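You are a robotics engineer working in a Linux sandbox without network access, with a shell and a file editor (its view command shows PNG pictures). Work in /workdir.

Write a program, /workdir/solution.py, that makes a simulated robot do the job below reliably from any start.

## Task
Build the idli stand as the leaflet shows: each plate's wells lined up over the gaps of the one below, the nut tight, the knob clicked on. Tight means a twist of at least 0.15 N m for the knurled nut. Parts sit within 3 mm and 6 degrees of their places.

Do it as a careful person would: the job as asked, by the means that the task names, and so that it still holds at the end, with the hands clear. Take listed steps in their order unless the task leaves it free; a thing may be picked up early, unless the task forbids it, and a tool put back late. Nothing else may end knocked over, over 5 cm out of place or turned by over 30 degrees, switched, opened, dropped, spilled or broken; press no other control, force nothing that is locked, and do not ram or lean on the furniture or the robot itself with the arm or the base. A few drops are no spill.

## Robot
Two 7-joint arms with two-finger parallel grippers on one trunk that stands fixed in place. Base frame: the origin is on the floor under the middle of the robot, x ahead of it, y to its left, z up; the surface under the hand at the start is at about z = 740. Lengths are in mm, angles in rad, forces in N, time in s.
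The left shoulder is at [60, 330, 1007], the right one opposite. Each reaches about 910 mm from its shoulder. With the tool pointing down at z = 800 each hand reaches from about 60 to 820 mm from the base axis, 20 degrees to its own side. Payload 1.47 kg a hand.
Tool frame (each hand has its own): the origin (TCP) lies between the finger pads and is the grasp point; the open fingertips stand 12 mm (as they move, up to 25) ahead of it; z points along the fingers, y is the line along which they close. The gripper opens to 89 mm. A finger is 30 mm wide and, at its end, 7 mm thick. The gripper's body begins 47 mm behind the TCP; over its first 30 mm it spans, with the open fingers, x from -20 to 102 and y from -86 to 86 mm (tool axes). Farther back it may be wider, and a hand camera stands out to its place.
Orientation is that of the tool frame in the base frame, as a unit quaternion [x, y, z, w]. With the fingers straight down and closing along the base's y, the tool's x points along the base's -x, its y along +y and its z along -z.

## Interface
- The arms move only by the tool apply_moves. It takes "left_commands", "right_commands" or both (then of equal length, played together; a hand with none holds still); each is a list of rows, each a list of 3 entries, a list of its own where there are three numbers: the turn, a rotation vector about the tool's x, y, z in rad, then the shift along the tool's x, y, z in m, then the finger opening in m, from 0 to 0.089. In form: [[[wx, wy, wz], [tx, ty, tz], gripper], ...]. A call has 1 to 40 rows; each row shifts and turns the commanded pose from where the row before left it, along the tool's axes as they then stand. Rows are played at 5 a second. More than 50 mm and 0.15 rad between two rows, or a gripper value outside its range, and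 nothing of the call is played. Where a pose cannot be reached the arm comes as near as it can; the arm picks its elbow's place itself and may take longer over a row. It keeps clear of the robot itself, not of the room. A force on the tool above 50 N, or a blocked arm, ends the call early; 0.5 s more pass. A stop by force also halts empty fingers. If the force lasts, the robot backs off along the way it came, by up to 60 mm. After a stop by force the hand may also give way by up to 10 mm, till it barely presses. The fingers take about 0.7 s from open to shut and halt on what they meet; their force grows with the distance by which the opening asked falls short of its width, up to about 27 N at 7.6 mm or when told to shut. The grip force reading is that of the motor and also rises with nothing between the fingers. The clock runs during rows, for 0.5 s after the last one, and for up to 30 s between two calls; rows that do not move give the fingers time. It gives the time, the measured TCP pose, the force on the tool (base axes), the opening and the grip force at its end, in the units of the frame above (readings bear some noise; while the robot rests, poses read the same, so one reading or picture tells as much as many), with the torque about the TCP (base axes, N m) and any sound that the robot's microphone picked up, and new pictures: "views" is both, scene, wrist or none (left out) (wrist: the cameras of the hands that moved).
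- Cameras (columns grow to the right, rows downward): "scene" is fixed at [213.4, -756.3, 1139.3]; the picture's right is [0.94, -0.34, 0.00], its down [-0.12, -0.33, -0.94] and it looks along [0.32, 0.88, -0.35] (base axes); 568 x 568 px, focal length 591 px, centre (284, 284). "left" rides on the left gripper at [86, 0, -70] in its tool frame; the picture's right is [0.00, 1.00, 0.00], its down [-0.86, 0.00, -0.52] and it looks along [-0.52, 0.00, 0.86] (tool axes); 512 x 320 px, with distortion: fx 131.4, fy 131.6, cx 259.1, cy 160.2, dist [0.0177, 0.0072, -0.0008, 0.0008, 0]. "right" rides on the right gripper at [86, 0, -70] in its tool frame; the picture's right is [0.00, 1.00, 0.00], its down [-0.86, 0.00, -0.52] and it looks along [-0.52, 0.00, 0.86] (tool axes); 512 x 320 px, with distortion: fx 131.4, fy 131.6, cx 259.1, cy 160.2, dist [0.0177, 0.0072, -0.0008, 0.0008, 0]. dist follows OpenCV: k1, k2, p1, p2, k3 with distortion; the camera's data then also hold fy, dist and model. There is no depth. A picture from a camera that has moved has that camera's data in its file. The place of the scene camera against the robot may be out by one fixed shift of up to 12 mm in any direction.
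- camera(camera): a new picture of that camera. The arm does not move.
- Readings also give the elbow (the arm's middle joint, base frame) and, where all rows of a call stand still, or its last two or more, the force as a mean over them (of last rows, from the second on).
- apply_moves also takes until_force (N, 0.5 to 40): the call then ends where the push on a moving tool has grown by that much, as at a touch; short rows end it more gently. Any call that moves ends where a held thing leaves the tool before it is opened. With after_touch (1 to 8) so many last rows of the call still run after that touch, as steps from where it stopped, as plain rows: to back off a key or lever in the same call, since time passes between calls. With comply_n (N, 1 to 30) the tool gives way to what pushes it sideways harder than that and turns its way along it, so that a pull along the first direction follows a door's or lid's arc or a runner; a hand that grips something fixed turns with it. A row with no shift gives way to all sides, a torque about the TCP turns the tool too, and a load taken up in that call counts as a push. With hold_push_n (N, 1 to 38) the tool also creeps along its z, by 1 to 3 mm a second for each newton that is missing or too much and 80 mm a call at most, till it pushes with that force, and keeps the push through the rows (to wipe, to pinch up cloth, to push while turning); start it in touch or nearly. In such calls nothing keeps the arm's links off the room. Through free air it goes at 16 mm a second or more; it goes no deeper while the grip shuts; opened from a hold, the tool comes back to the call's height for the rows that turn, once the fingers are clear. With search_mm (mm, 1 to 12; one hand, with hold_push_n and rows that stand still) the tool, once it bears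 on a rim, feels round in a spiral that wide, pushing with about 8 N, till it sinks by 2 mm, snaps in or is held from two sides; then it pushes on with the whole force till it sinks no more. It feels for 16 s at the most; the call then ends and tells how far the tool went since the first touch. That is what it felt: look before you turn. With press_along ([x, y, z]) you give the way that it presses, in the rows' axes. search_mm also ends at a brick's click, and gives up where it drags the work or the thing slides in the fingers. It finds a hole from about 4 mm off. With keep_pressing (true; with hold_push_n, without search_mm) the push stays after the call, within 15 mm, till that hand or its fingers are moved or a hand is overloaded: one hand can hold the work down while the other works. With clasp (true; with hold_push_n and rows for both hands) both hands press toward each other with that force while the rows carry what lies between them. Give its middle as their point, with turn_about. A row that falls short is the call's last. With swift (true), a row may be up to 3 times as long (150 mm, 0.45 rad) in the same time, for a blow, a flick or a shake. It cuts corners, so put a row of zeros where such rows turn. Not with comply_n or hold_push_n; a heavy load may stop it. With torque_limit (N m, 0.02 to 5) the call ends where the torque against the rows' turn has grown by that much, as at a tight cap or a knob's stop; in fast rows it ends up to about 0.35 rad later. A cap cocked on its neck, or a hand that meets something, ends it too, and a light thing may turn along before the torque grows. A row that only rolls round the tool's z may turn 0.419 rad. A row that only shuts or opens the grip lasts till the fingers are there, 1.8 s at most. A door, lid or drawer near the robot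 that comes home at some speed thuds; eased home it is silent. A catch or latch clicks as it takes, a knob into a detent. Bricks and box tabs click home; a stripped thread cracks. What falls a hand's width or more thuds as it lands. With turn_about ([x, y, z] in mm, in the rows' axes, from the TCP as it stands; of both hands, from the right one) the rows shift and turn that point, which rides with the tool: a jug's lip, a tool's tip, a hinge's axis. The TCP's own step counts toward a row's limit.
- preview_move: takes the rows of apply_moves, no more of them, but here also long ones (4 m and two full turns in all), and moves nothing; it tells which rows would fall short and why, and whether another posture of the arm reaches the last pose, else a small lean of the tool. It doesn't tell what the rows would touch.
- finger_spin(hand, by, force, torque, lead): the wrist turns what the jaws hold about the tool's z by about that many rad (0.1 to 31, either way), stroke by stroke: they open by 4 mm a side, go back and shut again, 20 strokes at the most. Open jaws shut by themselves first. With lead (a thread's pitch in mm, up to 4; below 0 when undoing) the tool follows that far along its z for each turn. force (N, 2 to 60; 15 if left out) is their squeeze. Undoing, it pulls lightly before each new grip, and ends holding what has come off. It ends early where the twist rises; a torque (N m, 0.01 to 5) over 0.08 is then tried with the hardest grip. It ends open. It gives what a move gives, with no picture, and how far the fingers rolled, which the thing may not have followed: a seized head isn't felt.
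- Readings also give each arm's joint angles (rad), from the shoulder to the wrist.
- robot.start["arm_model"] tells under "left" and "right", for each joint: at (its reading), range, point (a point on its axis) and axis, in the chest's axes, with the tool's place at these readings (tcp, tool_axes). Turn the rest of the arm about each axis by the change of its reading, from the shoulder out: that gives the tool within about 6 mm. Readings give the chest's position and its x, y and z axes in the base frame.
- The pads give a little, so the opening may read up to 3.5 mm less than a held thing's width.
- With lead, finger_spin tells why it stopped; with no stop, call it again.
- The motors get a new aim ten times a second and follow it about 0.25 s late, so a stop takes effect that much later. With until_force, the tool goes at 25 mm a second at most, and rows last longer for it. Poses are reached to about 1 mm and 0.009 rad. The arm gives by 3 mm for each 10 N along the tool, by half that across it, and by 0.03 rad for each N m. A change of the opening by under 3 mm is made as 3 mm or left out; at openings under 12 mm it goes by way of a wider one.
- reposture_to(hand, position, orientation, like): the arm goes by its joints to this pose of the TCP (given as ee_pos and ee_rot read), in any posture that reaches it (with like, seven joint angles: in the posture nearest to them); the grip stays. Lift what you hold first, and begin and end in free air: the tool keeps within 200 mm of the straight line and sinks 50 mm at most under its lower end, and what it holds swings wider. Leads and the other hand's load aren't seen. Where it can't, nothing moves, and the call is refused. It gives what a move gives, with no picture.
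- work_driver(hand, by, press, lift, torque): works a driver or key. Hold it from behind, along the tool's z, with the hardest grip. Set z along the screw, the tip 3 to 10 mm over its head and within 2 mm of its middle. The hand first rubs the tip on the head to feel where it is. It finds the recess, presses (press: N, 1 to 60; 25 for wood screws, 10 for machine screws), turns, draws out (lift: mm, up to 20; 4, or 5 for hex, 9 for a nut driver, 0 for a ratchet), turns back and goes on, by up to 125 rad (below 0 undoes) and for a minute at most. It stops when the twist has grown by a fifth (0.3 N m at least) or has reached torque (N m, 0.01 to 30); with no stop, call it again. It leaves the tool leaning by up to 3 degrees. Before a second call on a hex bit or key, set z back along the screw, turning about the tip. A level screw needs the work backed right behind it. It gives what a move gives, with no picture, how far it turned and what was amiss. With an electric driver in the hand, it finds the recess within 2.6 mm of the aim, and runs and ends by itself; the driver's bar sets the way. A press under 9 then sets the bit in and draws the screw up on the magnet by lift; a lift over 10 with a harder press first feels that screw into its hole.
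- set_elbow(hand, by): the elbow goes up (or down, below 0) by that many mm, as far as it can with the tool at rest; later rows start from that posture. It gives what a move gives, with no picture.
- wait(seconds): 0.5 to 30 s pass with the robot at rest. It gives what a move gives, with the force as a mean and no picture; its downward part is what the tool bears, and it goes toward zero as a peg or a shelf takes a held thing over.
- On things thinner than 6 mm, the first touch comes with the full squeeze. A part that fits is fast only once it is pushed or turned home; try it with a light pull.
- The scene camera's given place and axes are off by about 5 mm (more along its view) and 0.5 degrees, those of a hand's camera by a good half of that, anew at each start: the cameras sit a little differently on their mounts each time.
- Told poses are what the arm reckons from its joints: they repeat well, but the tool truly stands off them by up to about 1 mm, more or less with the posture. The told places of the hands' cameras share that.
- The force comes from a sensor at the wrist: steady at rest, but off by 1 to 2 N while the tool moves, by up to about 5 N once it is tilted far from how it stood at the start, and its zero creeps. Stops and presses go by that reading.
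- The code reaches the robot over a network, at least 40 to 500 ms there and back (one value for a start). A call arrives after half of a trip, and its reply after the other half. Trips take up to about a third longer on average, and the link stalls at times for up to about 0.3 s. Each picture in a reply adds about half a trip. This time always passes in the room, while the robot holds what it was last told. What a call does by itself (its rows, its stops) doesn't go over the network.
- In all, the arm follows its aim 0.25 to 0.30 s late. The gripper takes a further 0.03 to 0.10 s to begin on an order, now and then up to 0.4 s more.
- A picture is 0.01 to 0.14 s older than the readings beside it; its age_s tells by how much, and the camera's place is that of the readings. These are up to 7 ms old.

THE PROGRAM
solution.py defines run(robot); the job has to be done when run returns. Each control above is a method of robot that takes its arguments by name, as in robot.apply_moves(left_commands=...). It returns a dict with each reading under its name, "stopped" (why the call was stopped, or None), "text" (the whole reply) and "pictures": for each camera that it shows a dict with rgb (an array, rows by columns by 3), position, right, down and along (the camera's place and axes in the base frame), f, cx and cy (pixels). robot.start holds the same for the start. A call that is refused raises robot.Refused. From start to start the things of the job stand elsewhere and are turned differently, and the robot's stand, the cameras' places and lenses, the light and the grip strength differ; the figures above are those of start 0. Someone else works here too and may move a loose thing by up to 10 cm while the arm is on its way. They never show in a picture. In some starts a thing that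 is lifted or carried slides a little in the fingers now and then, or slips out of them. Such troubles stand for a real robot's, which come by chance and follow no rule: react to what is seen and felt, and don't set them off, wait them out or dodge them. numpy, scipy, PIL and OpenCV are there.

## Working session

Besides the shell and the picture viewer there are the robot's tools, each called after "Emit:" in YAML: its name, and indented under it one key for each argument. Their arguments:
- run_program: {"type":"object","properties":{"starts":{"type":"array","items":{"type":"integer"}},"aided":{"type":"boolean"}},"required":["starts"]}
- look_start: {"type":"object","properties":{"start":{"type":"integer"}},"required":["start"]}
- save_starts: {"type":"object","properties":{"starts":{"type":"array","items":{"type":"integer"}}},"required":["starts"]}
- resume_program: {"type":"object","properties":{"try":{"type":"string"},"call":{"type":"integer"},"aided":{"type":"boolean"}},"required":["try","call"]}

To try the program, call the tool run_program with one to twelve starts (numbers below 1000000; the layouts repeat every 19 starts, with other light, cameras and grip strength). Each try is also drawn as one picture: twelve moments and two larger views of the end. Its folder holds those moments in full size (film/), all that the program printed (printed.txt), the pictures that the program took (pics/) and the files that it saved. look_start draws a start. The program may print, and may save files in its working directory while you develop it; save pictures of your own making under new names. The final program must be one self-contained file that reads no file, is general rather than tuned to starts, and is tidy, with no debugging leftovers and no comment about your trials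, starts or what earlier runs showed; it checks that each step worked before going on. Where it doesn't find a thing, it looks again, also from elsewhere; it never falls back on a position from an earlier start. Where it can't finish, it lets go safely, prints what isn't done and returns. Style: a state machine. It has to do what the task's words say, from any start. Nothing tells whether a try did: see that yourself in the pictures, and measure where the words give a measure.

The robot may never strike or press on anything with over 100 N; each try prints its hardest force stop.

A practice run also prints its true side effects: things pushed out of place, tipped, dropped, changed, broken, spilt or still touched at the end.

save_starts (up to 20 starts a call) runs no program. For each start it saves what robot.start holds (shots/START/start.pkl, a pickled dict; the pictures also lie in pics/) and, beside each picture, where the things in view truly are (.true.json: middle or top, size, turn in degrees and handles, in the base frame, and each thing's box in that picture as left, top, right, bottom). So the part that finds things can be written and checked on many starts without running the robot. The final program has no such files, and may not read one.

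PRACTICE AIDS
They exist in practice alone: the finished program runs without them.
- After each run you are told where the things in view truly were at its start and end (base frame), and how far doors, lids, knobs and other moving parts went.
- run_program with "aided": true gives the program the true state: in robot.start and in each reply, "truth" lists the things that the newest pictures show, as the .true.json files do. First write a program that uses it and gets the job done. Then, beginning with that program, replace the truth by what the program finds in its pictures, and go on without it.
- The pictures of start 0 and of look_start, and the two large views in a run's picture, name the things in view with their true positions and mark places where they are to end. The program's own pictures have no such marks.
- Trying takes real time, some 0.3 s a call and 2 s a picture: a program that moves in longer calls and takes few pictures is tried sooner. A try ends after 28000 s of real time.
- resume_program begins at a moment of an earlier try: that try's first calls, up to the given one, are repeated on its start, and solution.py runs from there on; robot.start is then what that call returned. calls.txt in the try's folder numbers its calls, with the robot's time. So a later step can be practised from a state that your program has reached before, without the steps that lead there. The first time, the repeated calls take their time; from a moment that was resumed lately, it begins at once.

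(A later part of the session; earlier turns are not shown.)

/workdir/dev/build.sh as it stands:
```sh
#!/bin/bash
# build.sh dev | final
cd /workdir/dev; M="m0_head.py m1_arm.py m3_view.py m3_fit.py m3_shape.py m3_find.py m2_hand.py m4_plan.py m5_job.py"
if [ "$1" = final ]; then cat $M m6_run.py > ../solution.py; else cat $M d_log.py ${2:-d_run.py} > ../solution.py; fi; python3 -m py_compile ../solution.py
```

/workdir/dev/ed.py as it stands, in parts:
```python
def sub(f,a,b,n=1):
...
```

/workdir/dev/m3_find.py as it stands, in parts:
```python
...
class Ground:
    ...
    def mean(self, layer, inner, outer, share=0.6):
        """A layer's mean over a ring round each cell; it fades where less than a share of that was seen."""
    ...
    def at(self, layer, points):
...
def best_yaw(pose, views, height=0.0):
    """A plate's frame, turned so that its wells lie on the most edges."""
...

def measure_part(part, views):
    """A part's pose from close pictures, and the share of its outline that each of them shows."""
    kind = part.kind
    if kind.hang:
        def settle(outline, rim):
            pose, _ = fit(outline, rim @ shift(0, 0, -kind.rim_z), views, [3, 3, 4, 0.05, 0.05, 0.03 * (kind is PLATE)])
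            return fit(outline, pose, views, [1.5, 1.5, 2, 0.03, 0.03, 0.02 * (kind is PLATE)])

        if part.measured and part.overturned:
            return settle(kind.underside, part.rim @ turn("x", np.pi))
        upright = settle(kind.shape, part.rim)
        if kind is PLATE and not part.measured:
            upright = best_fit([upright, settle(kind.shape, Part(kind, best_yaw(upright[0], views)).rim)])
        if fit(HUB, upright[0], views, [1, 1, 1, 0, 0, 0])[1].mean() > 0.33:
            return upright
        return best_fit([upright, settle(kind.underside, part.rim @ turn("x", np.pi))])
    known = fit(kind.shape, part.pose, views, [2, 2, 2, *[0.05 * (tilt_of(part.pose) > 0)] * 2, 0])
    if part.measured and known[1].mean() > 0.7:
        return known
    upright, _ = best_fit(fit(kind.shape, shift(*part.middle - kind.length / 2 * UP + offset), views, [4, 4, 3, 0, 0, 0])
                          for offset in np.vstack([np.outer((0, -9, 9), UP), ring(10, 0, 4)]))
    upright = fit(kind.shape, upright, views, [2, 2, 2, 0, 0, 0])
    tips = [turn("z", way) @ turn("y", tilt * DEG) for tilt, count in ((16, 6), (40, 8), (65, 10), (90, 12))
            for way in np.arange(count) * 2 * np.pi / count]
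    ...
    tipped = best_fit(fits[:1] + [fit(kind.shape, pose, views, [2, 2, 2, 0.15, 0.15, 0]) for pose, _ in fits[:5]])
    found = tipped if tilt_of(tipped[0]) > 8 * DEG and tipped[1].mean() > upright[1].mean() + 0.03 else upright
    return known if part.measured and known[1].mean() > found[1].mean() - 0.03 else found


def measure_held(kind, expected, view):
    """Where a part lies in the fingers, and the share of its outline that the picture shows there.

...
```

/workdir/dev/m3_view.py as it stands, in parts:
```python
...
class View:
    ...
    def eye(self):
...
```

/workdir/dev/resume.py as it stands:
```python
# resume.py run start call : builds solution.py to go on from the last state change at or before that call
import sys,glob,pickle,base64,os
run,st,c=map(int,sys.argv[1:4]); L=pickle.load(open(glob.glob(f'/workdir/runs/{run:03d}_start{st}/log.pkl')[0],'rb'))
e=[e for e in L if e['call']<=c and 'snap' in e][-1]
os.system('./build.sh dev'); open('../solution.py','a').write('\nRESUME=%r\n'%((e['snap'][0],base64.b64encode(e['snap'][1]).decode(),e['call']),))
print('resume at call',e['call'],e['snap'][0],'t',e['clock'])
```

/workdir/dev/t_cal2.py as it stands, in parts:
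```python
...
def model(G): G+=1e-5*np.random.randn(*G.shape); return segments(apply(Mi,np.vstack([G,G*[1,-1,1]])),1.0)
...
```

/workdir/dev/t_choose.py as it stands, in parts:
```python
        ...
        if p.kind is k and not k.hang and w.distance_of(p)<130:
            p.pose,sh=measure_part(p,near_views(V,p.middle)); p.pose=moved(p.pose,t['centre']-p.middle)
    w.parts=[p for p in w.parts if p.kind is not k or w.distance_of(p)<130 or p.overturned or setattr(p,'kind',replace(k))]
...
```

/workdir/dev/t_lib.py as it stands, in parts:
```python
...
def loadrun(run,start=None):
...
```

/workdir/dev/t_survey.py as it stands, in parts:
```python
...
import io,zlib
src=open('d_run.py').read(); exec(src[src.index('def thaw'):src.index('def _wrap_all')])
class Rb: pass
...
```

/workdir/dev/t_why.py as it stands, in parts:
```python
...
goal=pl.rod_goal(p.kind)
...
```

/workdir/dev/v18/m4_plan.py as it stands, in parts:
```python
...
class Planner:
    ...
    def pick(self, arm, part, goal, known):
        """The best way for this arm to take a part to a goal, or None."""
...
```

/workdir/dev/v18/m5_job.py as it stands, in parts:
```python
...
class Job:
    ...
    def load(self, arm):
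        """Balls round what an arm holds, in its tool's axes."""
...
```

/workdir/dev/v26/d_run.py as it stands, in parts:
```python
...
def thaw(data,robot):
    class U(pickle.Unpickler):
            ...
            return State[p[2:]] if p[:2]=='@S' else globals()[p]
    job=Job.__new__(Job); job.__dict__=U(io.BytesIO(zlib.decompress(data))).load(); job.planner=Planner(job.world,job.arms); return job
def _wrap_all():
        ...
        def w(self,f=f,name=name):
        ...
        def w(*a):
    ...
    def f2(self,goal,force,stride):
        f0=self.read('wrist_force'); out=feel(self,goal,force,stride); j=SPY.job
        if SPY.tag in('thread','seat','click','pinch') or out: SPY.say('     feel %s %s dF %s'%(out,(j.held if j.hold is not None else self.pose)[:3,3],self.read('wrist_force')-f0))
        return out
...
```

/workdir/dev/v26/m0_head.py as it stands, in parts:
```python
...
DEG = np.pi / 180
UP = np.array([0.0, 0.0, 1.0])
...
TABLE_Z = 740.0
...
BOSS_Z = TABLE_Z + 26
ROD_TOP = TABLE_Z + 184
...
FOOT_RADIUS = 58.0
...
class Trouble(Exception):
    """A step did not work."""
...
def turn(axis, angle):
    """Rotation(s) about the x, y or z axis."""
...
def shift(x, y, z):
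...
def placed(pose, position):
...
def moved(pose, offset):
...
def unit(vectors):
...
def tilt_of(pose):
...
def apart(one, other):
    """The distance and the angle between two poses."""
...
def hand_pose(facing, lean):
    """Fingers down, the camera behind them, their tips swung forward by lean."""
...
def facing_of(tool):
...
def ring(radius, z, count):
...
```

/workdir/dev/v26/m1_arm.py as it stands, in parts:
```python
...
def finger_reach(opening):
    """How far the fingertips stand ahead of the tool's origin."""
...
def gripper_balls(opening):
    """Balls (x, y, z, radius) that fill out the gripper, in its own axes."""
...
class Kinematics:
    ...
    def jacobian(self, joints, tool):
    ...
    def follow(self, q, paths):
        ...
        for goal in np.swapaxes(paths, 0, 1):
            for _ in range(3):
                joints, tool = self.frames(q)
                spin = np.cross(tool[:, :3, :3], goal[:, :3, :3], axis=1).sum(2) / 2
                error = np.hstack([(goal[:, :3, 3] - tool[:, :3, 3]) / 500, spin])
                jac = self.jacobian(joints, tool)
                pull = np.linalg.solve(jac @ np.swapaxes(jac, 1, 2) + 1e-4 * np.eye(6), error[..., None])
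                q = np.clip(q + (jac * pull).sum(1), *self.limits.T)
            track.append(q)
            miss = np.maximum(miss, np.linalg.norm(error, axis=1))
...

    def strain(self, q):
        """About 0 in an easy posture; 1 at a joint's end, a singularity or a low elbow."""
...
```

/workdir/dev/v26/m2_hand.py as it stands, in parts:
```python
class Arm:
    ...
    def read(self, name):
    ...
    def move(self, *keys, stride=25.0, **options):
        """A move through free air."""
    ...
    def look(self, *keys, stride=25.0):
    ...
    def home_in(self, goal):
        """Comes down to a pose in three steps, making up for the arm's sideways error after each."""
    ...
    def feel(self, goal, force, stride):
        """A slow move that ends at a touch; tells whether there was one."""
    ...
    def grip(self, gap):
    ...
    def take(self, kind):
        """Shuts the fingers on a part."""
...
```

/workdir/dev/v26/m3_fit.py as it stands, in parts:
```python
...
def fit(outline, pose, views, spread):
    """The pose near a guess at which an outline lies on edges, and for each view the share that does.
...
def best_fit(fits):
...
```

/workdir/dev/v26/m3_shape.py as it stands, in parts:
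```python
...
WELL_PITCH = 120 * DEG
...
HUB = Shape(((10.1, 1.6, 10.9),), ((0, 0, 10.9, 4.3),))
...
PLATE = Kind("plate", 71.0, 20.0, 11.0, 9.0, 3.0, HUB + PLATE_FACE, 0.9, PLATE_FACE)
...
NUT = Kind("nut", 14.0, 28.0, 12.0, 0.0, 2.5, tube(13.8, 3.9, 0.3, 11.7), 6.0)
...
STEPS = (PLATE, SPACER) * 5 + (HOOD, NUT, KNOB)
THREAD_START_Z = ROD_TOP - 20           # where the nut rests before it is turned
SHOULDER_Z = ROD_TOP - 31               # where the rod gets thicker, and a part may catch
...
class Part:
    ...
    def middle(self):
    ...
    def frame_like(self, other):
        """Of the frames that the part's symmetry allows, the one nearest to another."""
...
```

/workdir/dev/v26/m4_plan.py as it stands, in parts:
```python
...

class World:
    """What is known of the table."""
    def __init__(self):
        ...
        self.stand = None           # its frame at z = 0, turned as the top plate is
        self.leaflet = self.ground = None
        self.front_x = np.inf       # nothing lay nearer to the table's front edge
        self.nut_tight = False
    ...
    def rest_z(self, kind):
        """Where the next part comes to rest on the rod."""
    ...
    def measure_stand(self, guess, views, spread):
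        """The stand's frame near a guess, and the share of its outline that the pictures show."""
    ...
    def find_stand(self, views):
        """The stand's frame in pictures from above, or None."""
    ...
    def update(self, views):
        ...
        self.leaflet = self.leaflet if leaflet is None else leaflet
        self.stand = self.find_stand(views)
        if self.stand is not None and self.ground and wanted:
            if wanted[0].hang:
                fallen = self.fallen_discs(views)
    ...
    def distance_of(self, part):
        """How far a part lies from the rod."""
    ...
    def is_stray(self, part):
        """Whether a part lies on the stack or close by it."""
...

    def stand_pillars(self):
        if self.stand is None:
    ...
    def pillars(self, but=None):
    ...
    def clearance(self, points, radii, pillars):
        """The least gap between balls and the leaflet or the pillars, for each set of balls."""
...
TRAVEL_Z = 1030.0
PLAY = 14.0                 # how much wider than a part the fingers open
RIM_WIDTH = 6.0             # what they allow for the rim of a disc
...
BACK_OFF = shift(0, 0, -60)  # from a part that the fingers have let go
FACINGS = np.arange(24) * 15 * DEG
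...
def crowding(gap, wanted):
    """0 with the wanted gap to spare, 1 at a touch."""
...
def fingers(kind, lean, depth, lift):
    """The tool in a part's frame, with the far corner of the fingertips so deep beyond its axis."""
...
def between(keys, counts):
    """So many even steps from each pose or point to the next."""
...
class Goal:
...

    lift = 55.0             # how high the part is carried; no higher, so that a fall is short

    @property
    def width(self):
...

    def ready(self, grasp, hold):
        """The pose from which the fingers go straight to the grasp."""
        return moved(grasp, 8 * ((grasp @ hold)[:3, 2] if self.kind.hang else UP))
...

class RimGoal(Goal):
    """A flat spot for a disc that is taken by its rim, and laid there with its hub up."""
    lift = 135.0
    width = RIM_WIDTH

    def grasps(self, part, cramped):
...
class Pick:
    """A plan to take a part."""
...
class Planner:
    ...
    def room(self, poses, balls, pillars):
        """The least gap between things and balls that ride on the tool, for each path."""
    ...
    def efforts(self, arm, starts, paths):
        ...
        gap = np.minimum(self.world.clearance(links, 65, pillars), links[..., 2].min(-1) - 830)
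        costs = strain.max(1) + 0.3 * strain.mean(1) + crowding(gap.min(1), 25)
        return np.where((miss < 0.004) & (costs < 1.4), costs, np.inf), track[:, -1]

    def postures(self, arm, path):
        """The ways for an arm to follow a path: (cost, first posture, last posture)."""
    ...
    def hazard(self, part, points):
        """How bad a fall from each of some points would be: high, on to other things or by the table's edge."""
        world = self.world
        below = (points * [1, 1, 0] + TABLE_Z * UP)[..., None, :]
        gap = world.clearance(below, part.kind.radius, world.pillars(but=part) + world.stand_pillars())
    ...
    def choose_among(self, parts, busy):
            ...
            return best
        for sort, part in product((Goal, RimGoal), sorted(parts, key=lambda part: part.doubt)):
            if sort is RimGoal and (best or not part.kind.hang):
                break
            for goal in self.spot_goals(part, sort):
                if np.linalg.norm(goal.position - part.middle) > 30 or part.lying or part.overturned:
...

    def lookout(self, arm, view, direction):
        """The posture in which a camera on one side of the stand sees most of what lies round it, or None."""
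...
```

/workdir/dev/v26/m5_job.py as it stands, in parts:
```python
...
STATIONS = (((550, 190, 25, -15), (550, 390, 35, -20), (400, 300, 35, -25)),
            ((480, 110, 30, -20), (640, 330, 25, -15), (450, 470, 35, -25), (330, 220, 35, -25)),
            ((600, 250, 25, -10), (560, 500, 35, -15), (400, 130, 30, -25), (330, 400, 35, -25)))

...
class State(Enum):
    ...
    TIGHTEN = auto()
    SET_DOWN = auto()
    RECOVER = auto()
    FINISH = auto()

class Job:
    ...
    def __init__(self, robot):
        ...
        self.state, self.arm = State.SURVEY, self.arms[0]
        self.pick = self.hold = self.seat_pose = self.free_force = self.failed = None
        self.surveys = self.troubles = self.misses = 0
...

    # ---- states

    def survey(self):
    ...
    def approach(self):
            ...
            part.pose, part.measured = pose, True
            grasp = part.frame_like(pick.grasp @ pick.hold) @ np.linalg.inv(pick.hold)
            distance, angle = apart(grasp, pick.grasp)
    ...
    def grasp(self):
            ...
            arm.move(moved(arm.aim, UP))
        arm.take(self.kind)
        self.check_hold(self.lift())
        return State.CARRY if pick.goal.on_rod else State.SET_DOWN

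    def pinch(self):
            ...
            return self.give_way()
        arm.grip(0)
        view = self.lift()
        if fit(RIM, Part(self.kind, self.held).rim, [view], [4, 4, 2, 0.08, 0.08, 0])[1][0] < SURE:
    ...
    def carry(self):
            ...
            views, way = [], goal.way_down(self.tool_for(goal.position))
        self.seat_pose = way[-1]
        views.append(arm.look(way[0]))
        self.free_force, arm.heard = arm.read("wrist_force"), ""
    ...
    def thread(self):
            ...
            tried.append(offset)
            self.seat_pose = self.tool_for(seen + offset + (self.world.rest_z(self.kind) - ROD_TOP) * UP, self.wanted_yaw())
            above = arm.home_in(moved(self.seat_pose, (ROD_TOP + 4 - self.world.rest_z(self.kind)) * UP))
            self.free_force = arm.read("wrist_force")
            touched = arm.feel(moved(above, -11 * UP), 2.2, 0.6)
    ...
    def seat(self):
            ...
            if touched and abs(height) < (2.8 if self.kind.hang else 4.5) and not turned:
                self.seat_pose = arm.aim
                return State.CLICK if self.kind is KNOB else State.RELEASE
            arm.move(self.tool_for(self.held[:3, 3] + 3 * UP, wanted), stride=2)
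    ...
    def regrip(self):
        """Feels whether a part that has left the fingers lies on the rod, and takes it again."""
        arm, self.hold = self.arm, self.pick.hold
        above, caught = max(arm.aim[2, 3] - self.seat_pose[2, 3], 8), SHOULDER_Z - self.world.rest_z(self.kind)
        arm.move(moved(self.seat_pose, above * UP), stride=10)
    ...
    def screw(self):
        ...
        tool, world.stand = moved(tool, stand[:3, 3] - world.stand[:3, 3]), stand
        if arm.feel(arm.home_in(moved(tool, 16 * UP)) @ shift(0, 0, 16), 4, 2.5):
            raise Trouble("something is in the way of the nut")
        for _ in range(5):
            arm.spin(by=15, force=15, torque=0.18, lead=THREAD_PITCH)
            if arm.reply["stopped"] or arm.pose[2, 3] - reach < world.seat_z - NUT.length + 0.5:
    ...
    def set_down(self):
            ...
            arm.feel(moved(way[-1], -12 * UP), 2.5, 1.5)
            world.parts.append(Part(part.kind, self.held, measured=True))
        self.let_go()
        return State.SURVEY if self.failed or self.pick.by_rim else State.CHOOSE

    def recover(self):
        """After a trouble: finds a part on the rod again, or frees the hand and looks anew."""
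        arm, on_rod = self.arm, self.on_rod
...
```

```bash
cd /workdir/dev; mkdir -p v27; cp m*.py v27/; cat > /tmp/e.py <<'E'
import sys; sys.path.insert(0,'.')
from ed import *
# follow: more Newton steps, bounded
sub('m1_arm.py','''            for _ in range(3):
                joints, tool''','''            for _ in range(5):
                joints, tool''')
sub('m1_arm.py','''                jac = self.jacobian(joints, tool)
                pull = np.linalg.solve(jac @ np.swapaxes(jac, 1, 2) + 1e-4 * np.eye(6), error[..., None])
                q = np.clip(q + (jac * pull).sum(1), *self.limits.T)
''','''                if np.abs(error).max() < 1e-3:
                    break
                jac = self.jacobian(joints, tool)
                pull = np.linalg.solve(jac @ np.swapaxes(jac, 1, 2) + 1e-4 * np.eye(6), error[..., None])
                q = np.clip(q + (jac * pull).sum(1), *self.limits.T)
''')
sub('m4_plan.py','''        costs = strain.max(1) + 0.3 * strain.mean(1) + crowding(gap.min(1), 25)
''','''        given = np.maximum(arm.model.strain(np.array(starts)) - 0.9, 0)
        costs = strain.max(1) - given + 0.3 * strain.mean(1) + crowding(gap.min(1), 25)
''')
# measure_part: floor prior, wider search
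sub('m3_find.py','''def measure_part(part, views):
    """A part's pose from close pictures, and the share of its outline that each of them shows."""
    kind = part.kind
    if kind.hang:
        def settle(outline, rim):
            pose, _ = fit(outline, rim @ shift(0, 0, -kind.rim_z), views, [3, 3, 4, 0.05, 0.05, 0.03 * (kind is PLATE)])
            return fit(outline, pose, views, [1.5, 1.5, 2, 0.03, 0.03, 0.02 * (kind is PLATE)])

        if part.measured and part.overturned:
            return settle(kind.underside, part.rim @ turn("x", np.pi))
        upright = settle(kind.shape, part.rim)
        if kind is PLATE and not part.measured:
            upright = best_fit([upright, settle(kind.shape, Part(kind, best_yaw(upright[0], views)).rim)])
        if fit(HUB, upright[0], views, [1, 1, 1, 0, 0, 0])[1].mean() > 0.33:
            return upright
        return best_fit([upright, settle(kind.underside, part.rim @ turn("x", np.pi))])
    known =''','''def measure_big(part, views):
    """A disc's pose from close pictures, and the share of its outline that each of them shows."""
    kind, spin = part.kind, 0.01 * (part.kind is PLATE)

    def settle(outline, rim):
        pose, _ = fit(outline, rim @ shift(0, 0, -kind.rim_z), views, [3, 3, 4, 0.05, 0.05, 3 * spin])
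        return fit(outline, pose, views, [1.5, 1.5, 2, 0.03, 0.03, 2 * spin])

    if part.measured and part.overturned:
        return settle(kind.underside, part.rim @ turn("x", np.pi))
    upright = settle(kind.shape, part.rim)
    if kind is PLATE and not part.measured:
        upright = best_fit([upright, settle(kind.shape, Part(kind, best_yaw(upright[0], views)).rim)])
    if fit(HUB, upright[0], views, [1, 1, 1, 0, 0, 0])[1].mean() > 0.33:
        return upright
    return best_fit([upright, settle(kind.underside, part.rim @ turn("x", np.pi))])


def measure_small(part, views, floor):
    """The same for a small part, which may stand, lean or lie on a floor."""
    kind = part.kind

    def standing(offsets):
        return best_fit(fit(kind.shape, shift(*part.middle - kind.length / 2 * UP + offset), views, [4, 4, 3, 0, 0, 0])
                        for offset in offsets)

    known =''')
between('m3_find.py','    upright, _ = best_fit(fit(kind.shape, shift(*part.middle','    tips = [turn("z", way) @ turn("y", tilt * DEG)','''    upright = standing(np.vstack([np.outer((0, -9, 9), UP), ring(10, 0, 4)]))
    if upright[1].mean() < 0.4:
        upright = best_fit([upright, standing(ring(19, 0, 8))])
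    upright = fit(kind.shape, upright[0], views, [2, 2, 2, 0, 0, 0])
''')
sub('m3_find.py','''    found = tipped if tilt_of(tipped[0]) > 8 * DEG and tipped[1].mean() > upright[1].mean() + 0.03 else upright
''','''    possible = tilt_of(tipped[0]) > 60 * DEG or tilt_of(tipped[0]) > 8 * DEG and Part(kind, tipped[0]).lowest > floor - 4
    found = tipped if possible and tipped[1].mean() > upright[1].mean() + 0.03 else upright
''')
sub('m3_find.py','''def measure_held(''','''def measure_part(part, views, ground):
    if part.kind.hang:
        return measure_big(part, views)
    return measure_small(part, views, ground.at(ground.floor, part.middle + ring(part.kind.radius + 10, 0, 8)).min())


def measure_held(''')
sub('m5_job.py','measure_part(part, views)','measure_part(part, views, self.world.ground)')
# stations
sub('m5_job.py','''            ((480, 110, 30, -20), (640, 330, 25, -15), (450, 470, 35, -25), (330, 220, 35, -25)),
            ((600, 250, 25, -10), (560, 500, 35, -15), (400, 130, 30, -25), (330, 400, 35, -25)))''',
'''            ((480, 110, 30, -20), (640, 330, 25, -15), (450, 470, 35, -25), (330, 220, 35, -25)),
            ((600, 250, 25, -10), (560, 500, 35, -15), (330, 400, 35, -25), (420, 130, 30, -25), (500, -200, 10, 0)))''')
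# regrip
sub('m5_job.py','self.pick = self.hold = self.seat_pose = self.free_force = self.failed = None','self.pick = self.hold = self.free_force = self.failed = None')
sub('m5_job.py','''        self.seat_pose = way[-1]
''','')
sub('m5_job.py','''            self.seat_pose = self.tool_for(seen + offset + (self.world.rest_z(self.kind) - ROD_TOP) * UP, self.wanted_yaw())
            above = arm.home_in(moved(self.seat_pose, (ROD_TOP + 4 - self.world.rest_z(self.kind)) * UP))
''','''            above = arm.home_in(self.tool_for(seen + offset + 4 * UP, self.wanted_yaw()))
''')
sub('m5_job.py','''                self.seat_pose = arm.aim
''','')
between('m5_job.py','        arm, self.hold = self.arm, self.pick.hold\n','            arm.grip(0)\n            if arm.holds','''        arm, rest, self.hold = self.arm, self.world.rest_z(self.kind), self.pick.hold
        tool = np.linalg.inv(self.hold)
        seat = placed(turn("z", facing_of(arm.aim) - facing_of(tool)), self.world.stand[:3, 3] + rest * UP) @ tool
        above, caught = max(arm.aim[2, 3] - seat[2, 3], 8), SHOULDER_Z - rest
        arm.move(moved(seat, above * UP), stride=10)
        for height in (caught, 0) if 0 < caught < above + 3 else (0,):
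            arm.feel(moved(seat, height * UP), 3, 3)
''')
E
python3 /tmp/e.py; grep -n "seat_pose" m*.py; sed -n '/def regrip/,/def click/p' m5_job.py
```

```text
    def regrip(self):
        """Feels whether a part that has left the fingers lies on the rod, and takes it again."""
        arm, rest, self.hold = self.arm, self.world.rest_z(self.kind), self.pick.hold
        tool = np.linalg.inv(self.hold)
        seat = placed(turn("z", facing_of(arm.aim) - facing_of(tool)), self.world.stand[:3, 3] + rest * UP) @ tool
        above, caught = max(arm.aim[2, 3] - seat[2, 3], 8), SHOULDER_Z - rest
        arm.move(moved(seat, above * UP), stride=10)
        for height in (caught, 0) if 0 < caught < above + 3 else (0,):
            arm.feel(moved(seat, height * UP), 3, 3)
            arm.grip(0)
            if arm.holds(self.kind):
                arm.load = self.kind
                if self.kind is PLATE:
                    self.hold = np.linalg.inv(arm.pose) @ best_yaw(self.held, [arm.look()])
                arm.move(moved(arm.aim, 3 * UP), stride=2)
                return State.SEAT
            arm.grip(self.kind.width + PLAY)
        self.hold = None
        raise Trouble(f"the {self.kind.name} is not on the rod")

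    def click(self):
```

```bash
cd /workdir/dev; cat > /tmp/e.py <<'E'
import sys; sys.path.insert(0,'.')
from ed import *
sub('m4_plan.py','''        self.leaflet = self.ground = None
''','''        self.home = None            # where it stood at first
        self.leaflet = self.ground = None
''')
sub('m4_plan.py','''        self.stand = self.find_stand(views)
''','''        self.stand = self.find_stand(views)
        self.home = self.stand if self.home is None else self.home
''')
sub('m4_plan.py','''    def stand_pillars(self):''','''    def way_aside(self):
        """The shift of the stand that best frees a small part of the next kind from under its rims, or None."""
        if len(self.stack) == len(STEPS) or not self.stack or not self.stack[-1].hang:
            return None
        stand, ways = self.stand[:3, 3], []
        for part, offset in product(self.parts, np.vstack([ring(far, 0, 24) for far in (24, 34)])):
            if part.kind is STEPS[len(self.stack)] and self.is_stray(part) and part.middle[2] < BOSS_Z:
                foot = stand + offset + ring(FOOT_RADIUS + 4, TABLE_Z, 24)
                if (np.linalg.norm(stand + offset - self.home[:3, 3]) < MOST_SLIDE
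                        and self.ground.at(self.ground.floor, foot).max() == TABLE_Z
                        and self.clearance(foot, PLATE.radius - FOOT_RADIUS, self.pillars(but=part)) > 0):
                    ways.append((np.linalg.norm((part.middle - stand - offset)[:2]) - self.distance_of(part), offset))
        gain, offset = max(ways, key=lambda way: way[0], default=(0, None))
        return offset if gain > 8 else None

    def stand_pillars(self):''')
sub('m4_plan.py','''class World:''','''MOST_SLIDE = 38.0           # how far the stand may be drawn from its place


class World:''')
sub('m4_plan.py','''    def lookout(self''','''    def easiest(self, paths, kind, busy):
        """Of some paths for an open hand to the part on top of the stack, the easiest: (arm, first posture, path)."""
        balls, options = gripper_balls(kind.width + PLAY), []
        for arm, path in product(self.arms, paths):
            cost = crowding(self.room(path, balls, self.world.pillars()), 20) + 0.1 * (arm is not busy)
            options += [(cost + effort + 0.05 * abs(q[6]), arm, q, path) for effort, q, _ in self.postures(arm, path)]
        if not options:
            raise Trouble(f"no arm reaches the {kind.name} on the stand")
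        return min(options, key=lambda option: option[0])[1:]

    def lookout(self''')
sub('m5_job.py','''    SET_DOWN = auto()
''','''    SET_DOWN = auto()
    SLIDE = auto()
''')
sub('m5_job.py','''    # ---- states
''','''    def reach_top(self, paths):
        """Brings an open hand to the second pose of one of some paths to the stack's top; gives the third."""
        world = self.world
        arm, q, path = self.planner.easiest(paths, world.stack[-1], self.arm)
        self.take_turn(arm, q)
        arm.gap = world.stack[-1].width + PLAY
        stand, shown = world.measure_stand(world.stand, [arm.look(), arm.look(path[1])], 3)
        if shown < SURE - 0.1:
            raise Trouble("the stand is not where it was seen")
        error, world.stand = (stand - world.stand)[:3, 3], stand
        return moved(path[2], error)

    # ---- states
''')
between('m5_job.py','''        world = self.world
        reach = finger_reach(NUT.width)''','''        if arm.feel(arm.home_in(moved(tool, 16''','''        world, reach = self.world, finger_reach(NUT.width)
        inward = -unit(world.stand[:3, 3])
        tools = shift(*world.stand[:2, 3], THREAD_START_Z + 3 + reach) @ hand_pose(FACINGS, 0)
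        tool = self.reach_top([[moved(tool, 75 * UP + 80 * inward), moved(tool, 24 * UP + 12 * inward), tool] for tool in tools])
        arm = self.arm
''')
sub('m5_job.py','''    def recover(self):''','''    def slide(self):
        """Draws the stand a little aside by its top hub, to free a part that lies under the rims."""
        world, top, offset = self.world, self.world.stack[-1], self.world.way_aside()
        tools = shift(*world.stand[:2, 3], world.seat_z - top.length) @ turn("z", FACINGS) @ fingers(top, LEAN, 23, 0)
        tool = self.reach_top([[placed(back, np.append(back[:2, 3], ROD_TOP + 85)), back, tool, moved(tool, offset)]
                               for tool, back in zip(tools, tools @ BACK_OFF)])
        arm = self.arm
        if arm.feel(tool, 4, 2.5) and apart(arm.pose, tool)[0] > 3:
            raise Trouble(f"something is in the way of the top {top.name}")
        arm.take(top)
        arm.feel(moved(arm.aim, offset), 8, 1.5)
        world.stand = moved(world.stand, (arm.pose - tool)[:3, 3] * [1, 1, 0])
        arm.grip(top.width + PLAY)
        arm.move(arm.aim @ BACK_OFF, stride=12)
        return State.SURVEY

    def recover(self):''')
sub('m5_job.py','''        self.let_go()
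        return State.REGRIP if on_rod else State.SURVEY
''','''        self.let_go()
        if self.failed is State.CHOOSE and self.world.way_aside() is not None:
            return State.SLIDE
        return State.REGRIP if on_rod else State.SURVEY
''')
sub('m4_plan.py','''PLAY = 14.0 ''','''LEAN = 37 * DEG             # of the fingers, so that the rod passes the palm
PLAY = 14.0 ''')
sub('d_run.py',"    job=Job.__new__(Job); job.__dict__=U(io.BytesIO(zlib.decompress(data))).load();","    job=Job.__new__(Job); job.__dict__=U(io.BytesIO(zlib.decompress(data))).load(); job.world.__dict__.setdefault('home',job.world.stand);")
sub('d_run.py',"if SPY.tag in('thread','seat','click','pinch') or out","if SPY.tag in('thread','seat','click','pinch','slide') or out")
E
python3 /tmp/e.py; sed -n '/def screw/,/def tighten/p' m5_job.py; export OMP_NUM_THREADS=1; cat > t_tmp.py <<'E'
from t_survey import *
L=loadrun(27,151); e=[e for e in L if 'snap' in e and e['call']>=525][0]
r=Rb(); r.start=e; job=thaw(e['snap'][1],r); w=job.world; print(e['call'],e['snap'][0],w.way_aside())
L=loadrun(27,143); e=[e for e in L if 'snap' in e and e['call']>=511][0]
r=Rb(); r.start=e; job=thaw(e['snap'][1],r); w=job.world; reach=25.2
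for dx in (0,5,10,15):
  inward = -unit(w.stand[:3, 3]); tools = shift(*w.stand[:2, 3]+[dx,0], THREAD_START_Z + 3 + reach) @ hand_pose(FACINGS, 0); t0=time.time()
  try: a,q,p=job.planner.easiest([[moved(tool, 75 * UP + 80 * inward), moved(tool, 24 * UP + 12 * inward), tool] for tool in tools],NUT,job.arm); print(dx,a.side,q,time.time()-t0)
  except Trouble as t: print(dx,t)
E
python3 t_tmp.py; python3 resume.py 27 151 525
```

```text
    def screw(self):
        """Takes the nut from straight above and runs it down the thread."""
        world, reach = self.world, finger_reach(NUT.width)
        inward = -unit(world.stand[:3, 3])
        tools = shift(*world.stand[:2, 3], THREAD_START_Z + 3 + reach) @ hand_pose(FACINGS, 0)
        tool = self.reach_top([[moved(tool, 75 * UP + 80 * inward), moved(tool, 24 * UP + 12 * inward), tool] for tool in tools])
        arm = self.arm
        if arm.feel(arm.home_in(moved(tool, 16 * UP)) @ shift(0, 0, 16), 4, 2.5):
            raise Trouble("something is in the way of the nut")
        for _ in range(5):
            arm.spin(by=15, force=15, torque=0.18, lead=THREAD_PITCH)
            if arm.reply["stopped"] or arm.pose[2, 3] - reach < world.seat_z - NUT.length + 0.5:
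                return State.TIGHTEN
        raise Trouble("the nut does not come down")

    def tighten(self):
525 choose [-32.84  -8.8    0.  ]
0 left [ 0.48  0.51  0.12  1.24 -0.06  1.39  0.07] 0.13994860649108887
5 left [ 0.46  0.53  0.13  1.21 -0.07  1.41  0.07] 0.1514286994934082
10 left [ 0.56  0.54 -0.01  1.18  0.01  1.41 -0.24] 0.07802820205688477
15 no arm reaches the nut on the stand
resume at call 525 choose t 1087.0
```

Emit:
resume_program:
  try: "027_start151"
  call: 525
  aided: true

```text
start 151: the program crashed; ended at 1087 s after 0 calls; force stops 0; side effects: none; picture: runs/028_start151/film.png
truly, at the start (base frame, mm): idli stand foot middle [489.0, 4.0, 832.0], turned 106.0 degrees; idli plate middle [341.0, 424.0, 757.0], turned 89.0 degrees; brass spacer middle [574.0, 407.0, 755.0], turned 27.0 degrees; idli plate middle [393.0, 189.0, 759.0], turned 165.0 degrees; brass spacer middle [535.0, 150.0, 759.0], turned 90.0 degrees; idli plate middle [547.0, 275.0, 759.0], turned 130.0 degrees; brass spacer middle [577.0, 148.0, 755.0], turned -137.0 degrees; idli plate middle [393.0, -169.0, 759.0], turned -170.0 degrees; brass spacer middle [535.0, -130.0, 759.0], turned 90.0 degrees; idli plate middle [393.0, -341.0, 759.0], turned 115.0 degrees; brass spacer middle [549.0, -369.0, 755.0], turned 92.0 degrees; drip hood middle [547.0, -255.0, 759.0], turned 90.0 degrees; knurled nut middle [595.0, -130.0, 755.0], turned 90.0 degrees; black lifting knob middle [595.0, -380.0, 764.0], turned 90.0 degrees; plate board middle [470.0, 275.0, 749.0], turned -90.0 degrees; hood board middle [470.0, -255.0, 749.0], turned -90.0 degrees
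truly, at the end (base frame, mm): idli stand foot middle [488.0, 4.0, 832.0], turned 106.0 degrees; idli plate middle [487.0, 4.0, 863.0], turned 59.0 degrees; brass spacer middle [563.0, 33.0, 749.0], turned -98.0 degrees; idli plate middle [488.0, 4.0, 791.0], turned 120.0 degrees; brass spacer middle [488.0, 4.0, 783.0], turned 96.0 degrees; idli plate middle [488.0, 4.0, 839.0], turned 119.0 degrees; brass spacer middle [488.0, 4.0, 807.0], turned -137.0 degrees; idli plate middle [488.0, 4.0, 767.0], turned 179.0 degrees; brass spacer middle [487.0, 4.0, 855.0], turned 37.0 degrees; idli plate middle [488.0, 4.0, 815.0], turned 179.0 degrees; brass spacer middle [487.0, 4.0, 831.0], turned 152.0 degrees; drip hood middle [547.0, -254.0, 759.0], turned 90.0 degrees; knurled nut middle [595.0, -128.0, 755.0], turned 90.0 degrees; black lifting knob middle [597.0, -379.0, 764.0], turned 90.0 degrees; hood board middle [471.0, -253.0, 749.0], turned -90.0 degrees; idli stand leaflet middle [751.0, 12.0, 873.0], turned -92.0 degrees
Traceback (most recent call last):
  File "solution.py", line 2178, in run
    SPY=robot=Spy(robot); _wrap_all()
                          ~~~~~~~~~^^
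  File "solution.py", line 2156, in _wrap_all
    move=Arm.move; done=set(); dice=np.random.default_rng(int(SPY.start['pictures']['left']['rgb'].sum()) if SPY.start.get('pictures') else INJECT.get('seed',0))
                                                              ~~~~~~~~~~~~~~~~~~~~~^^^^^^^^
KeyError: 'left'
```

```bash
cd /workdir/dev; sed -i "s/int(SPY.start\['pictures'\]\['left'\]\['rgb'\].sum()) if SPY.start.get('pictures') else/int(SPY.start['pictures']['left']['rgb'].sum()) if 'left' in (SPY.start.get('pictures') or {}) else/" d_run.py; python3 resume.py 27 151 525
```

```text
resume at call 525 choose t 1087.0
```

Emit:
resume_program:
  try: "027_start151"
  call: 525
  aided: true

```text
start 151: the program ran to its end; ended at 1749 s after 387 calls; force stops 0; side effects: none; picture: runs/029_start151/film.png
truly, at the start (base frame, mm): idli stand foot middle [489.0, 4.0, 832.0], turned 106.0 degrees; idli plate middle [341.0, 424.0, 757.0], turned 89.0 degrees; brass spacer middle [574.0, 407.0, 755.0], turned 27.0 degrees; idli plate middle [393.0, 189.0, 759.0], turned 165.0 degrees; brass spacer middle [535.0, 150.0, 759.0], turned 90.0 degrees; idli plate middle [547.0, 275.0, 759.0], turned 130.0 degrees; brass spacer middle [577.0, 148.0, 755.0], turned -137.0 degrees; idli plate middle [393.0, -169.0, 759.0], turned -170.0 degrees; brass spacer middle [535.0, -130.0, 759.0], turned 90.0 degrees; idli plate middle [393.0, -341.0, 759.0], turned 115.0 degrees; brass spacer middle [549.0, -369.0, 755.0], turned 92.0 degrees; drip hood middle [547.0, -255.0, 759.0], turned 90.0 degrees; knurled nut middle [595.0, -130.0, 755.0], turned 90.0 degrees; black lifting knob middle [595.0, -380.0, 764.0], turned 90.0 degrees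; plate board middle [470.0, 275.0, 749.0], turned -90.0 degrees; hood board middle [470.0, -255.0, 749.0], turned -90.0 degrees
truly, at the end (base frame, mm): idli stand foot middle [458.0, -5.0, 832.0], turned 106.0 degrees; idli plate middle [457.0, -5.0, 863.0], turned 68.0 degrees; brass spacer middle [563.0, 33.0, 749.0], turned -98.0 degrees; idli plate middle [458.0, -4.0, 791.0], turned 120.0 degrees; idli plate middle [458.0, -4.0, 839.0], turned 119.0 degrees; idli plate middle [458.0, -4.0, 767.0], turned 179.0 degrees; brass spacer middle [458.0, -4.0, 855.0], turned 37.0 degrees; idli plate middle [458.0, -4.0, 815.0], turned 179.0 degrees; brass spacer middle [458.0, -4.0, 831.0], turned 152.0 degrees; drip hood middle [547.0, -254.0, 759.0], turned 90.0 degrees; knurled nut middle [595.0, -128.0, 755.0], turned 90.0 degrees; black lifting knob middle [597.0, -379.0, 764.0], turned 90.0 degrees; plate board middle [470.0, 275.0, 749.0], turned -90.0 degrees; hood board middle [471.0, -253.0, 749.0], turned -90.0 degrees; red napkin middle [628.0, 577.0, 755.0], its own corners [[659.0, 610.0, 741.0], [709.0, 560.0, 741.0], [672.0, 499.0, 741.0], [536.0, 652.0, 741.0]], 32% lying open; folded orange t-shirt middle [485.0, -794.0, 771.0], turned -89.0 degrees
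Not done: spacer (step 10), hood (step 1
```

```bash
cd /workdir/dev; grep -v "stand \[" ../runs/029_start151/trace.txt | cut -c1-170 | head -30; cat t_show.py | head -20
```

```text
!! choose: no spacer is in sight and in reach
[9 t1087 c525 cpu0] recover 
     feel False [492.3   1.7 894.3] dF [-0.1  0.2 -0.1]
     feel False [461.1  -7.8 895.8] dF [ 4.1  1.5 -0.1]
[9 t1117 c536 cpu1] slide 
[9 t1195 c588 cpu4] survey [457.4  -5.5] h(547,-253) s(561,34) n(595,-130) k(597,-379)
[9 t1195 c588 cpu1] choose spacer left [561.4  34.4 746.5] cost 0.85 
     part [555.2  31.8 748.7] tilt 88 [75. 72.]
[9 t1220 c599 cpu1] approach 
!! choose: no spacer is in sight and in reach
[9 t1220 c599 cpu0] recover 
[9 t1306 c654 cpu4] survey [456.7  -5.5] h(548,-254) s(561,34) n(595,-130) k(596,-379)
[9 t1306 c654 cpu1] choose spacer left [561.4  34.4 746.5] cost 0.84 
     part [554.   31.1 748.1] tilt 92 [73. 75.]
[9 t1330 c665 cpu1] approach 
!! choose: no spacer is in sight and in reach
[9 t1330 c665 cpu0] recover 
[9 t1404 c711 cpu4] survey [457.5  -5.4] h(547,-253) s(561,35) n(595,-130) k(599,-388)
[9 t1404 c711 cpu1] choose spacer left [561.4  34.7 746.5] cost 0.85 
     part [555.1  31.9 748.7] tilt 88 [76. 67.]
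[9 t1428 c723 cpu1] approach 
!! choose: no spacer is in sight and in reach
[9 t1428 c723 cpu0] recover 
[9 t1508 c772 cpu3] survey [457.3  -5.3] h(547,-254) s(561,34) n(595,-130) k(597,-379)
[9 t1508 c772 cpu1] choose spacer left [561.4  34.4 746.5] cost 0.85 
     part [555.1  31.5 748.2] tilt 88 [78. 67.]
[9 t1532 c784 cpu1] approach 
!! choose: no spacer is in sight and in reach
[9 t1532 c784 cpu0] recover 
[9 t1618 c839 cpu3] survey [457.   -5.5] h(548,-254) s(561,34) n(595,-130) k(596,-379)
# usage: t_show.py run start c0 c1  -> prints the calls
import sys; sys.argv+=[]
from t_lib import *
run,st,c0,c1=map(int,sys.argv[1:5]); L=loadrun(run,st)
for e in L:
    if c0<=e['call']<=c1:
        kw=e['kw']; s='left' if ('left_commands' in kw or kw.get('hand')=='left') else 'right'
        k={a.replace('_commands',''):b for a,b in kw.items() if a not in('position','orientation','like','hand')}
        print(e['call'],e['tag'][:6],e['name'][:5],k,e.get(s+'_ee_pos'),'F',e.get(s+'_wrist_force'),'o',e.get(s+'_opening'),e.get(s+'_gripper_force'),(e.get('stopped') or '')[:50],e.get('heard') or '', ('M',e.get(s+'_moment')) if len(sys.argv)>5 else '')
```

```bash
cd /workdir/dev; export OMP_NUM_THREADS=1; sed -i 's/measure_part(p,near_views(V,p.middle))/measure_part(p,near_views(V,p.middle),w.ground)/' t_choose.py; python3 - <<'E'
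import pickle
L=pickle.load(open('/workdir/runs/029_start151/log.pkl','rb'))
print([(e['call'],e['snap'][0]) for e in L if 'snap' in e][:12])
E
python3 t_why.py 29 151 599 561 34
```

```text
[(0, 'choose'), (536, 'survey'), (588, 'choose'), (599, 'choose'), (654, 'choose'), (665, 'choose'), (711, 'choose'), (723, 'choose'), (772, 'choose'), (784, 'choose'), (839, 'choose'), (850, 'choose')]
599 spacer [561.6   30.74 748.98] 87.5081625224879 [] 0.0 leaflet [655.  20. 743.] -2.0 stand [457.4   -5.54] (71.0, 862.9)
True left 0.66 -40 [-0.56  0.09 -0.82] [0.17 0.99 0.  ] post [] plac 16
True left 0.66 -40 [-0.56  0.09 -0.82] [0.17 0.99 0.  ] post [] plac 0
True left 8.66 -40 [-0.56  0.09 -0.82] [0.17 0.99 0.  ] post [] plac 16
True left 9.20 -40 [ 0.81 -0.14 -0.57] [-0.17 -0.99 -0.  ] post [] plac 18
picks 0 tracks 12
True right 0.66 -40 [-0.56  0.09 -0.82] [0.17 0.99 0.  ] post [] plac 16
True right 0.66 -40 [-0.56  0.09 -0.82] [0.17 0.99 0.  ] post [] plac 0
True right 8.66 -40 [-0.56  0.09 -0.82] [0.17 0.99 0.  ] post [] plac 16
True right 9.20 -40 [ 0.81 -0.14 -0.57] [-0.17 -0.99 -0.  ] post [] plac 19
picks 0 tracks 12
False left 0.66 -40 [-0.56  0.09 -0.82] [0.17 0.99 0.  ] post [] plac 10
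False left 0.66 -40 [-0.56  0.09 -0.82] [0.17 0.99 0.  ] post [] plac 10
False left 2.14 -40 [-0.3   0.05 -0.95] [0.17 0.99 0.  ] post [] plac 24
False left 2.57 -40 [-0.3   0.05 -0.95] [0.17 0.99 0.  ] post [] plac 16
picks 0 tracks 2
False right 0.66 -40 [-0.56  0.09 -0.82] [0.17 0.99 0.  ] post [] plac 18
False right 0.66 -40 [-0.56  0.09 -0.82] [0.17 0.99 0.  ] post [] plac 18
False right 2.14 -40 [-0.3   0.05 -0.95] [0.17 0.99 0.  ] post [] plac 24
False right 2.57 -40 [-0.3   0.05 -0.95] [0.17 0.99 0.  ] post [] plac 18
picks 0 tracks 2
NONE
638.4580703757255
```

```bash
cd /workdir/dev; cat > /tmp/e.py <<'E'
import sys; sys.path.insert(0,'.')
from ed import *
between('m5_job.py','    def slide(self):','    def recover(self):','''    def slide(self):
        """Takes the top disc by its hub and draws the stand a little aside, to free a part from under the rims."""
        world, top, offset = self.world, self.world.stack[-1], self.world.way_aside()
        grip, hub = fingers(top, LEAN, 23, 0), shift(0, 0, world.seat_z - top.length)
        tools = world.stand @ hub @ turn("z", FACINGS) @ grip
        tool = self.reach_top([[placed(back, np.append(back[:2, 3], ROD_TOP + 85)), back, tool, moved(tool, offset)]
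                               for tool, back in zip(tools, tools @ BACK_OFF)])
        arm, part, self.free_force = self.arm, Part(top, world.stand @ hub), self.arm.read("wrist_force")
        if arm.feel(tool, 4, 2.5) and apart(arm.pose, tool)[0] > 3:
            raise Trouble(f"something is in the way of the top {top.name}")
        arm.take(top)
        world.stack.pop()
        world.stand = world.stand @ turn("z", -WELL_PITCH / 2)
        self.pick = Pick(arm, part, np.linalg.inv(grip), tool, 0, (), self.planner.rod_goal(top), 0)
        self.hold = np.linalg.inv(tool) @ part.pose
        try:
            arm.feel(moved(arm.aim, offset), 8, 1.5)
        finally:
            world.stand = placed(world.stand, self.held[:3, 3] * [1, 1, 0])
        arm.move(moved(arm.pose, 3 * UP), stride=2)
        return State.SEAT

''')
sub('m4_plan.py','''    lift = 55.0             # how high the part is carried; no higher, so that a fall is short
''','''    lift = 55.0             # how high the part is carried; no higher, so that a fall is short
    exact = True            # whether it is known how the part lies in the fingers
''')
sub('m4_plan.py','''    def ready(self, grasp, hold):
        """The pose from which''','''    def frame(self, part, planned):
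        """The frame in which a part is taken, for one that was planned before it was measured."""
        return part.frame_like(planned)

    def ready(self, grasp, hold):
        """The pose from which''')
sub('m4_plan.py','''class RimGoal(Goal):
    """A flat spot for a disc that is taken by its rim, and laid there with its hub up."""
    lift = 135.0
    width = RIM_WIDTH
''','''class LooseGoal(Goal):
    """A flat spot for a small part on its side that is taken from any side, and left to turn in the fingers."""
    exact = False

    @property
    def width(self):
        return np.hypot(self.kind.width, self.kind.length)

    def grasps(self, part, cramped):
        return grasps(Part(self.kind, self.frame(part, np.eye(4))), False, True)

    def frame(self, part, planned):
        return placed(planned, np.append(part.middle[:2], part.lowest))


class RimGoal(Goal):
    """A flat spot for a disc that is taken by its rim, and laid there with its hub up."""
    lift = 135.0
    exact = False
    width = RIM_WIDTH
''')
between('m4_plan.py','        for sort, part in product((Goal, RimGoal)','            for goal in self.spot_goals(part, sort):','''        for exact, part in product((True, False), sorted(parts, key=lambda part: part.doubt)):
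            if not exact and (best or not (part.kind.hang or part.lying)):
                continue
            sort = Goal if exact else RimGoal if part.kind.hang else LooseGoal
''')
sub('m5_job.py','grasp = part.frame_like(pick.grasp @ pick.hold) @','grasp = goal.frame(part, pick.grasp @ pick.hold) @')
sub('m5_job.py','''        arm.take(self.kind)
        self.check_hold(self.lift())
''','''        if pick.goal.exact:
            arm.take(self.kind)
            self.check_hold(self.lift())
        else:
            arm.grip(0)
            arm.take(replace(self.kind, width=np.clip(arm.opening, self.kind.length - 1, pick.goal.width)))
            self.lift()
''')
sub('m5_job.py','''            world.parts.append(Part(part.kind, self.held, measured=True))
        self.let_go()
        return State.SURVEY if self.failed or self.pick.by_rim else State.CHOOSE''','''            world.parts.append(Part(part.kind, self.held, measured=goal.exact))
        self.let_go()
        return State.SURVEY if self.failed or self.pick.by_rim else State.CHOOSE''')
E
python3 /tmp/e.py; export OMP_NUM_THREADS=1; python3 t_why.py 29 151 599 561 34 | tail -3; sed -n '/def choose_among/,/def easiest/p' m4_plan.py
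```

```text
picks 0 tracks 2
left spacer spot [562.  31. 749.] tilt 88 cost 0.84 tool z [-0.2 -0.6 -0.8] y [-1.   0.3  0. ] skew 0 -> [ 394. -170.  748.]
638.4580703757255
    def choose_among(self, parts, busy):
        """The way to take one of some parts: straight to the rod, or first to a handier spot."""
        best = self.best_pick(parts, self.rod_goal(parts[0].kind), busy) if parts else None
        if best and best.cost < 1.9:
            return best
        for exact, part in product((True, False), sorted(parts, key=lambda part: part.doubt)):
            if not exact and (best or not (part.kind.hang or part.lying)):
                continue
            sort = Goal if exact else RimGoal if part.kind.hang else LooseGoal
            for goal in self.spot_goals(part, sort):
                if np.linalg.norm(goal.position - part.middle) > 30 or part.lying or part.overturned:
                    first = self.best_pick([part], goal, busy)
                    if first and (not best or first.cost + 0.5 < best.cost):
                        return first
        return best

    def easiest(self, paths, kind, busy):
```

```bash
cd /workdir/dev; python3 resume.py 27 151 525
```

```text
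resume at call 525 choose t 1087.0
```

Emit:
resume_program:
  try: "027_start151"
  call: 525
  aided: true

```text
start 151: the program ran to its end; ended at 1858 s after 326 calls; force stops 0; side effects: none; picture: runs/030_start151/film.png
truly, at the start (base frame, mm): idli stand foot middle [489.0, 4.0, 832.0], turned 106.0 degrees; idli plate middle [341.0, 424.0, 757.0], turned 89.0 degrees; brass spacer middle [574.0, 407.0, 755.0], turned 27.0 degrees; idli plate middle [393.0, 189.0, 759.0], turned 165.0 degrees; brass spacer middle [535.0, 150.0, 759.0], turned 90.0 degrees; idli plate middle [547.0, 275.0, 759.0], turned 130.0 degrees; brass spacer middle [577.0, 148.0, 755.0], turned -137.0 degrees; idli plate middle [393.0, -169.0, 759.0], turned -170.0 degrees; brass spacer middle [535.0, -130.0, 759.0], turned 90.0 degrees; idli plate middle [393.0, -341.0, 759.0], turned 115.0 degrees; brass spacer middle [549.0, -369.0, 755.0], turned 92.0 degrees; drip hood middle [547.0, -255.0, 759.0], turned 90.0 degrees; knurled nut middle [595.0, -130.0, 755.0], turned 90.0 degrees; black lifting knob middle [595.0, -380.0, 764.0], turned 90.0 degrees; plate board middle [470.0, 275.0, 749.0], turned -90.0 degrees; hood board middle [470.0, -255.0, 749.0], turned -90.0 degrees
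truly, at the end (base frame, mm): idli stand foot middle [454.0, -6.0, 832.0], turned 101.0 degrees; idli plate middle [454.0, -6.0, 863.0], turned 52.0 degrees; brass spacer middle [454.0, -6.0, 879.0], turned 166.0 degrees; idli plate middle [454.0, -6.0, 791.0], turned 114.0 degrees; idli plate middle [454.0, -6.0, 839.0], turned 113.0 degrees; idli plate middle [454.0, -6.0, 767.0], turned 174.0 degrees; idli plate middle [454.0, -6.0, 815.0], turned 173.0 degrees; drip hood middle [454.0, -6.0, 887.0], turned 75.0 degrees; knurled nut middle [454.0, -6.0, 902.0], turned 35.0 degrees; black lifting knob middle [454.0, -6.0, 928.0], turned 90.0 degrees; plate board middle [470.0, 275.0, 749.0], turned -90.0 degrees; hood board middle [471.0, -253.0, 749.0], turned -90.0 degrees; red napkin middle [628.0, 577.0, 755.0], its own corners [[659.0, 610.0, 741.0], [709.0, 560.0, 741.0], [672.0, 499.0, 741.0], [536.0, 652.0, 741.0]], 32% lying open; folded orange t-shirt middle [485.0, -794.0, 771.0], turned -89.0 degrees; folded white t-shirt middle [495.0, -790.0, 750.0], turned -91.0 degrees
The idli stand is built.
```

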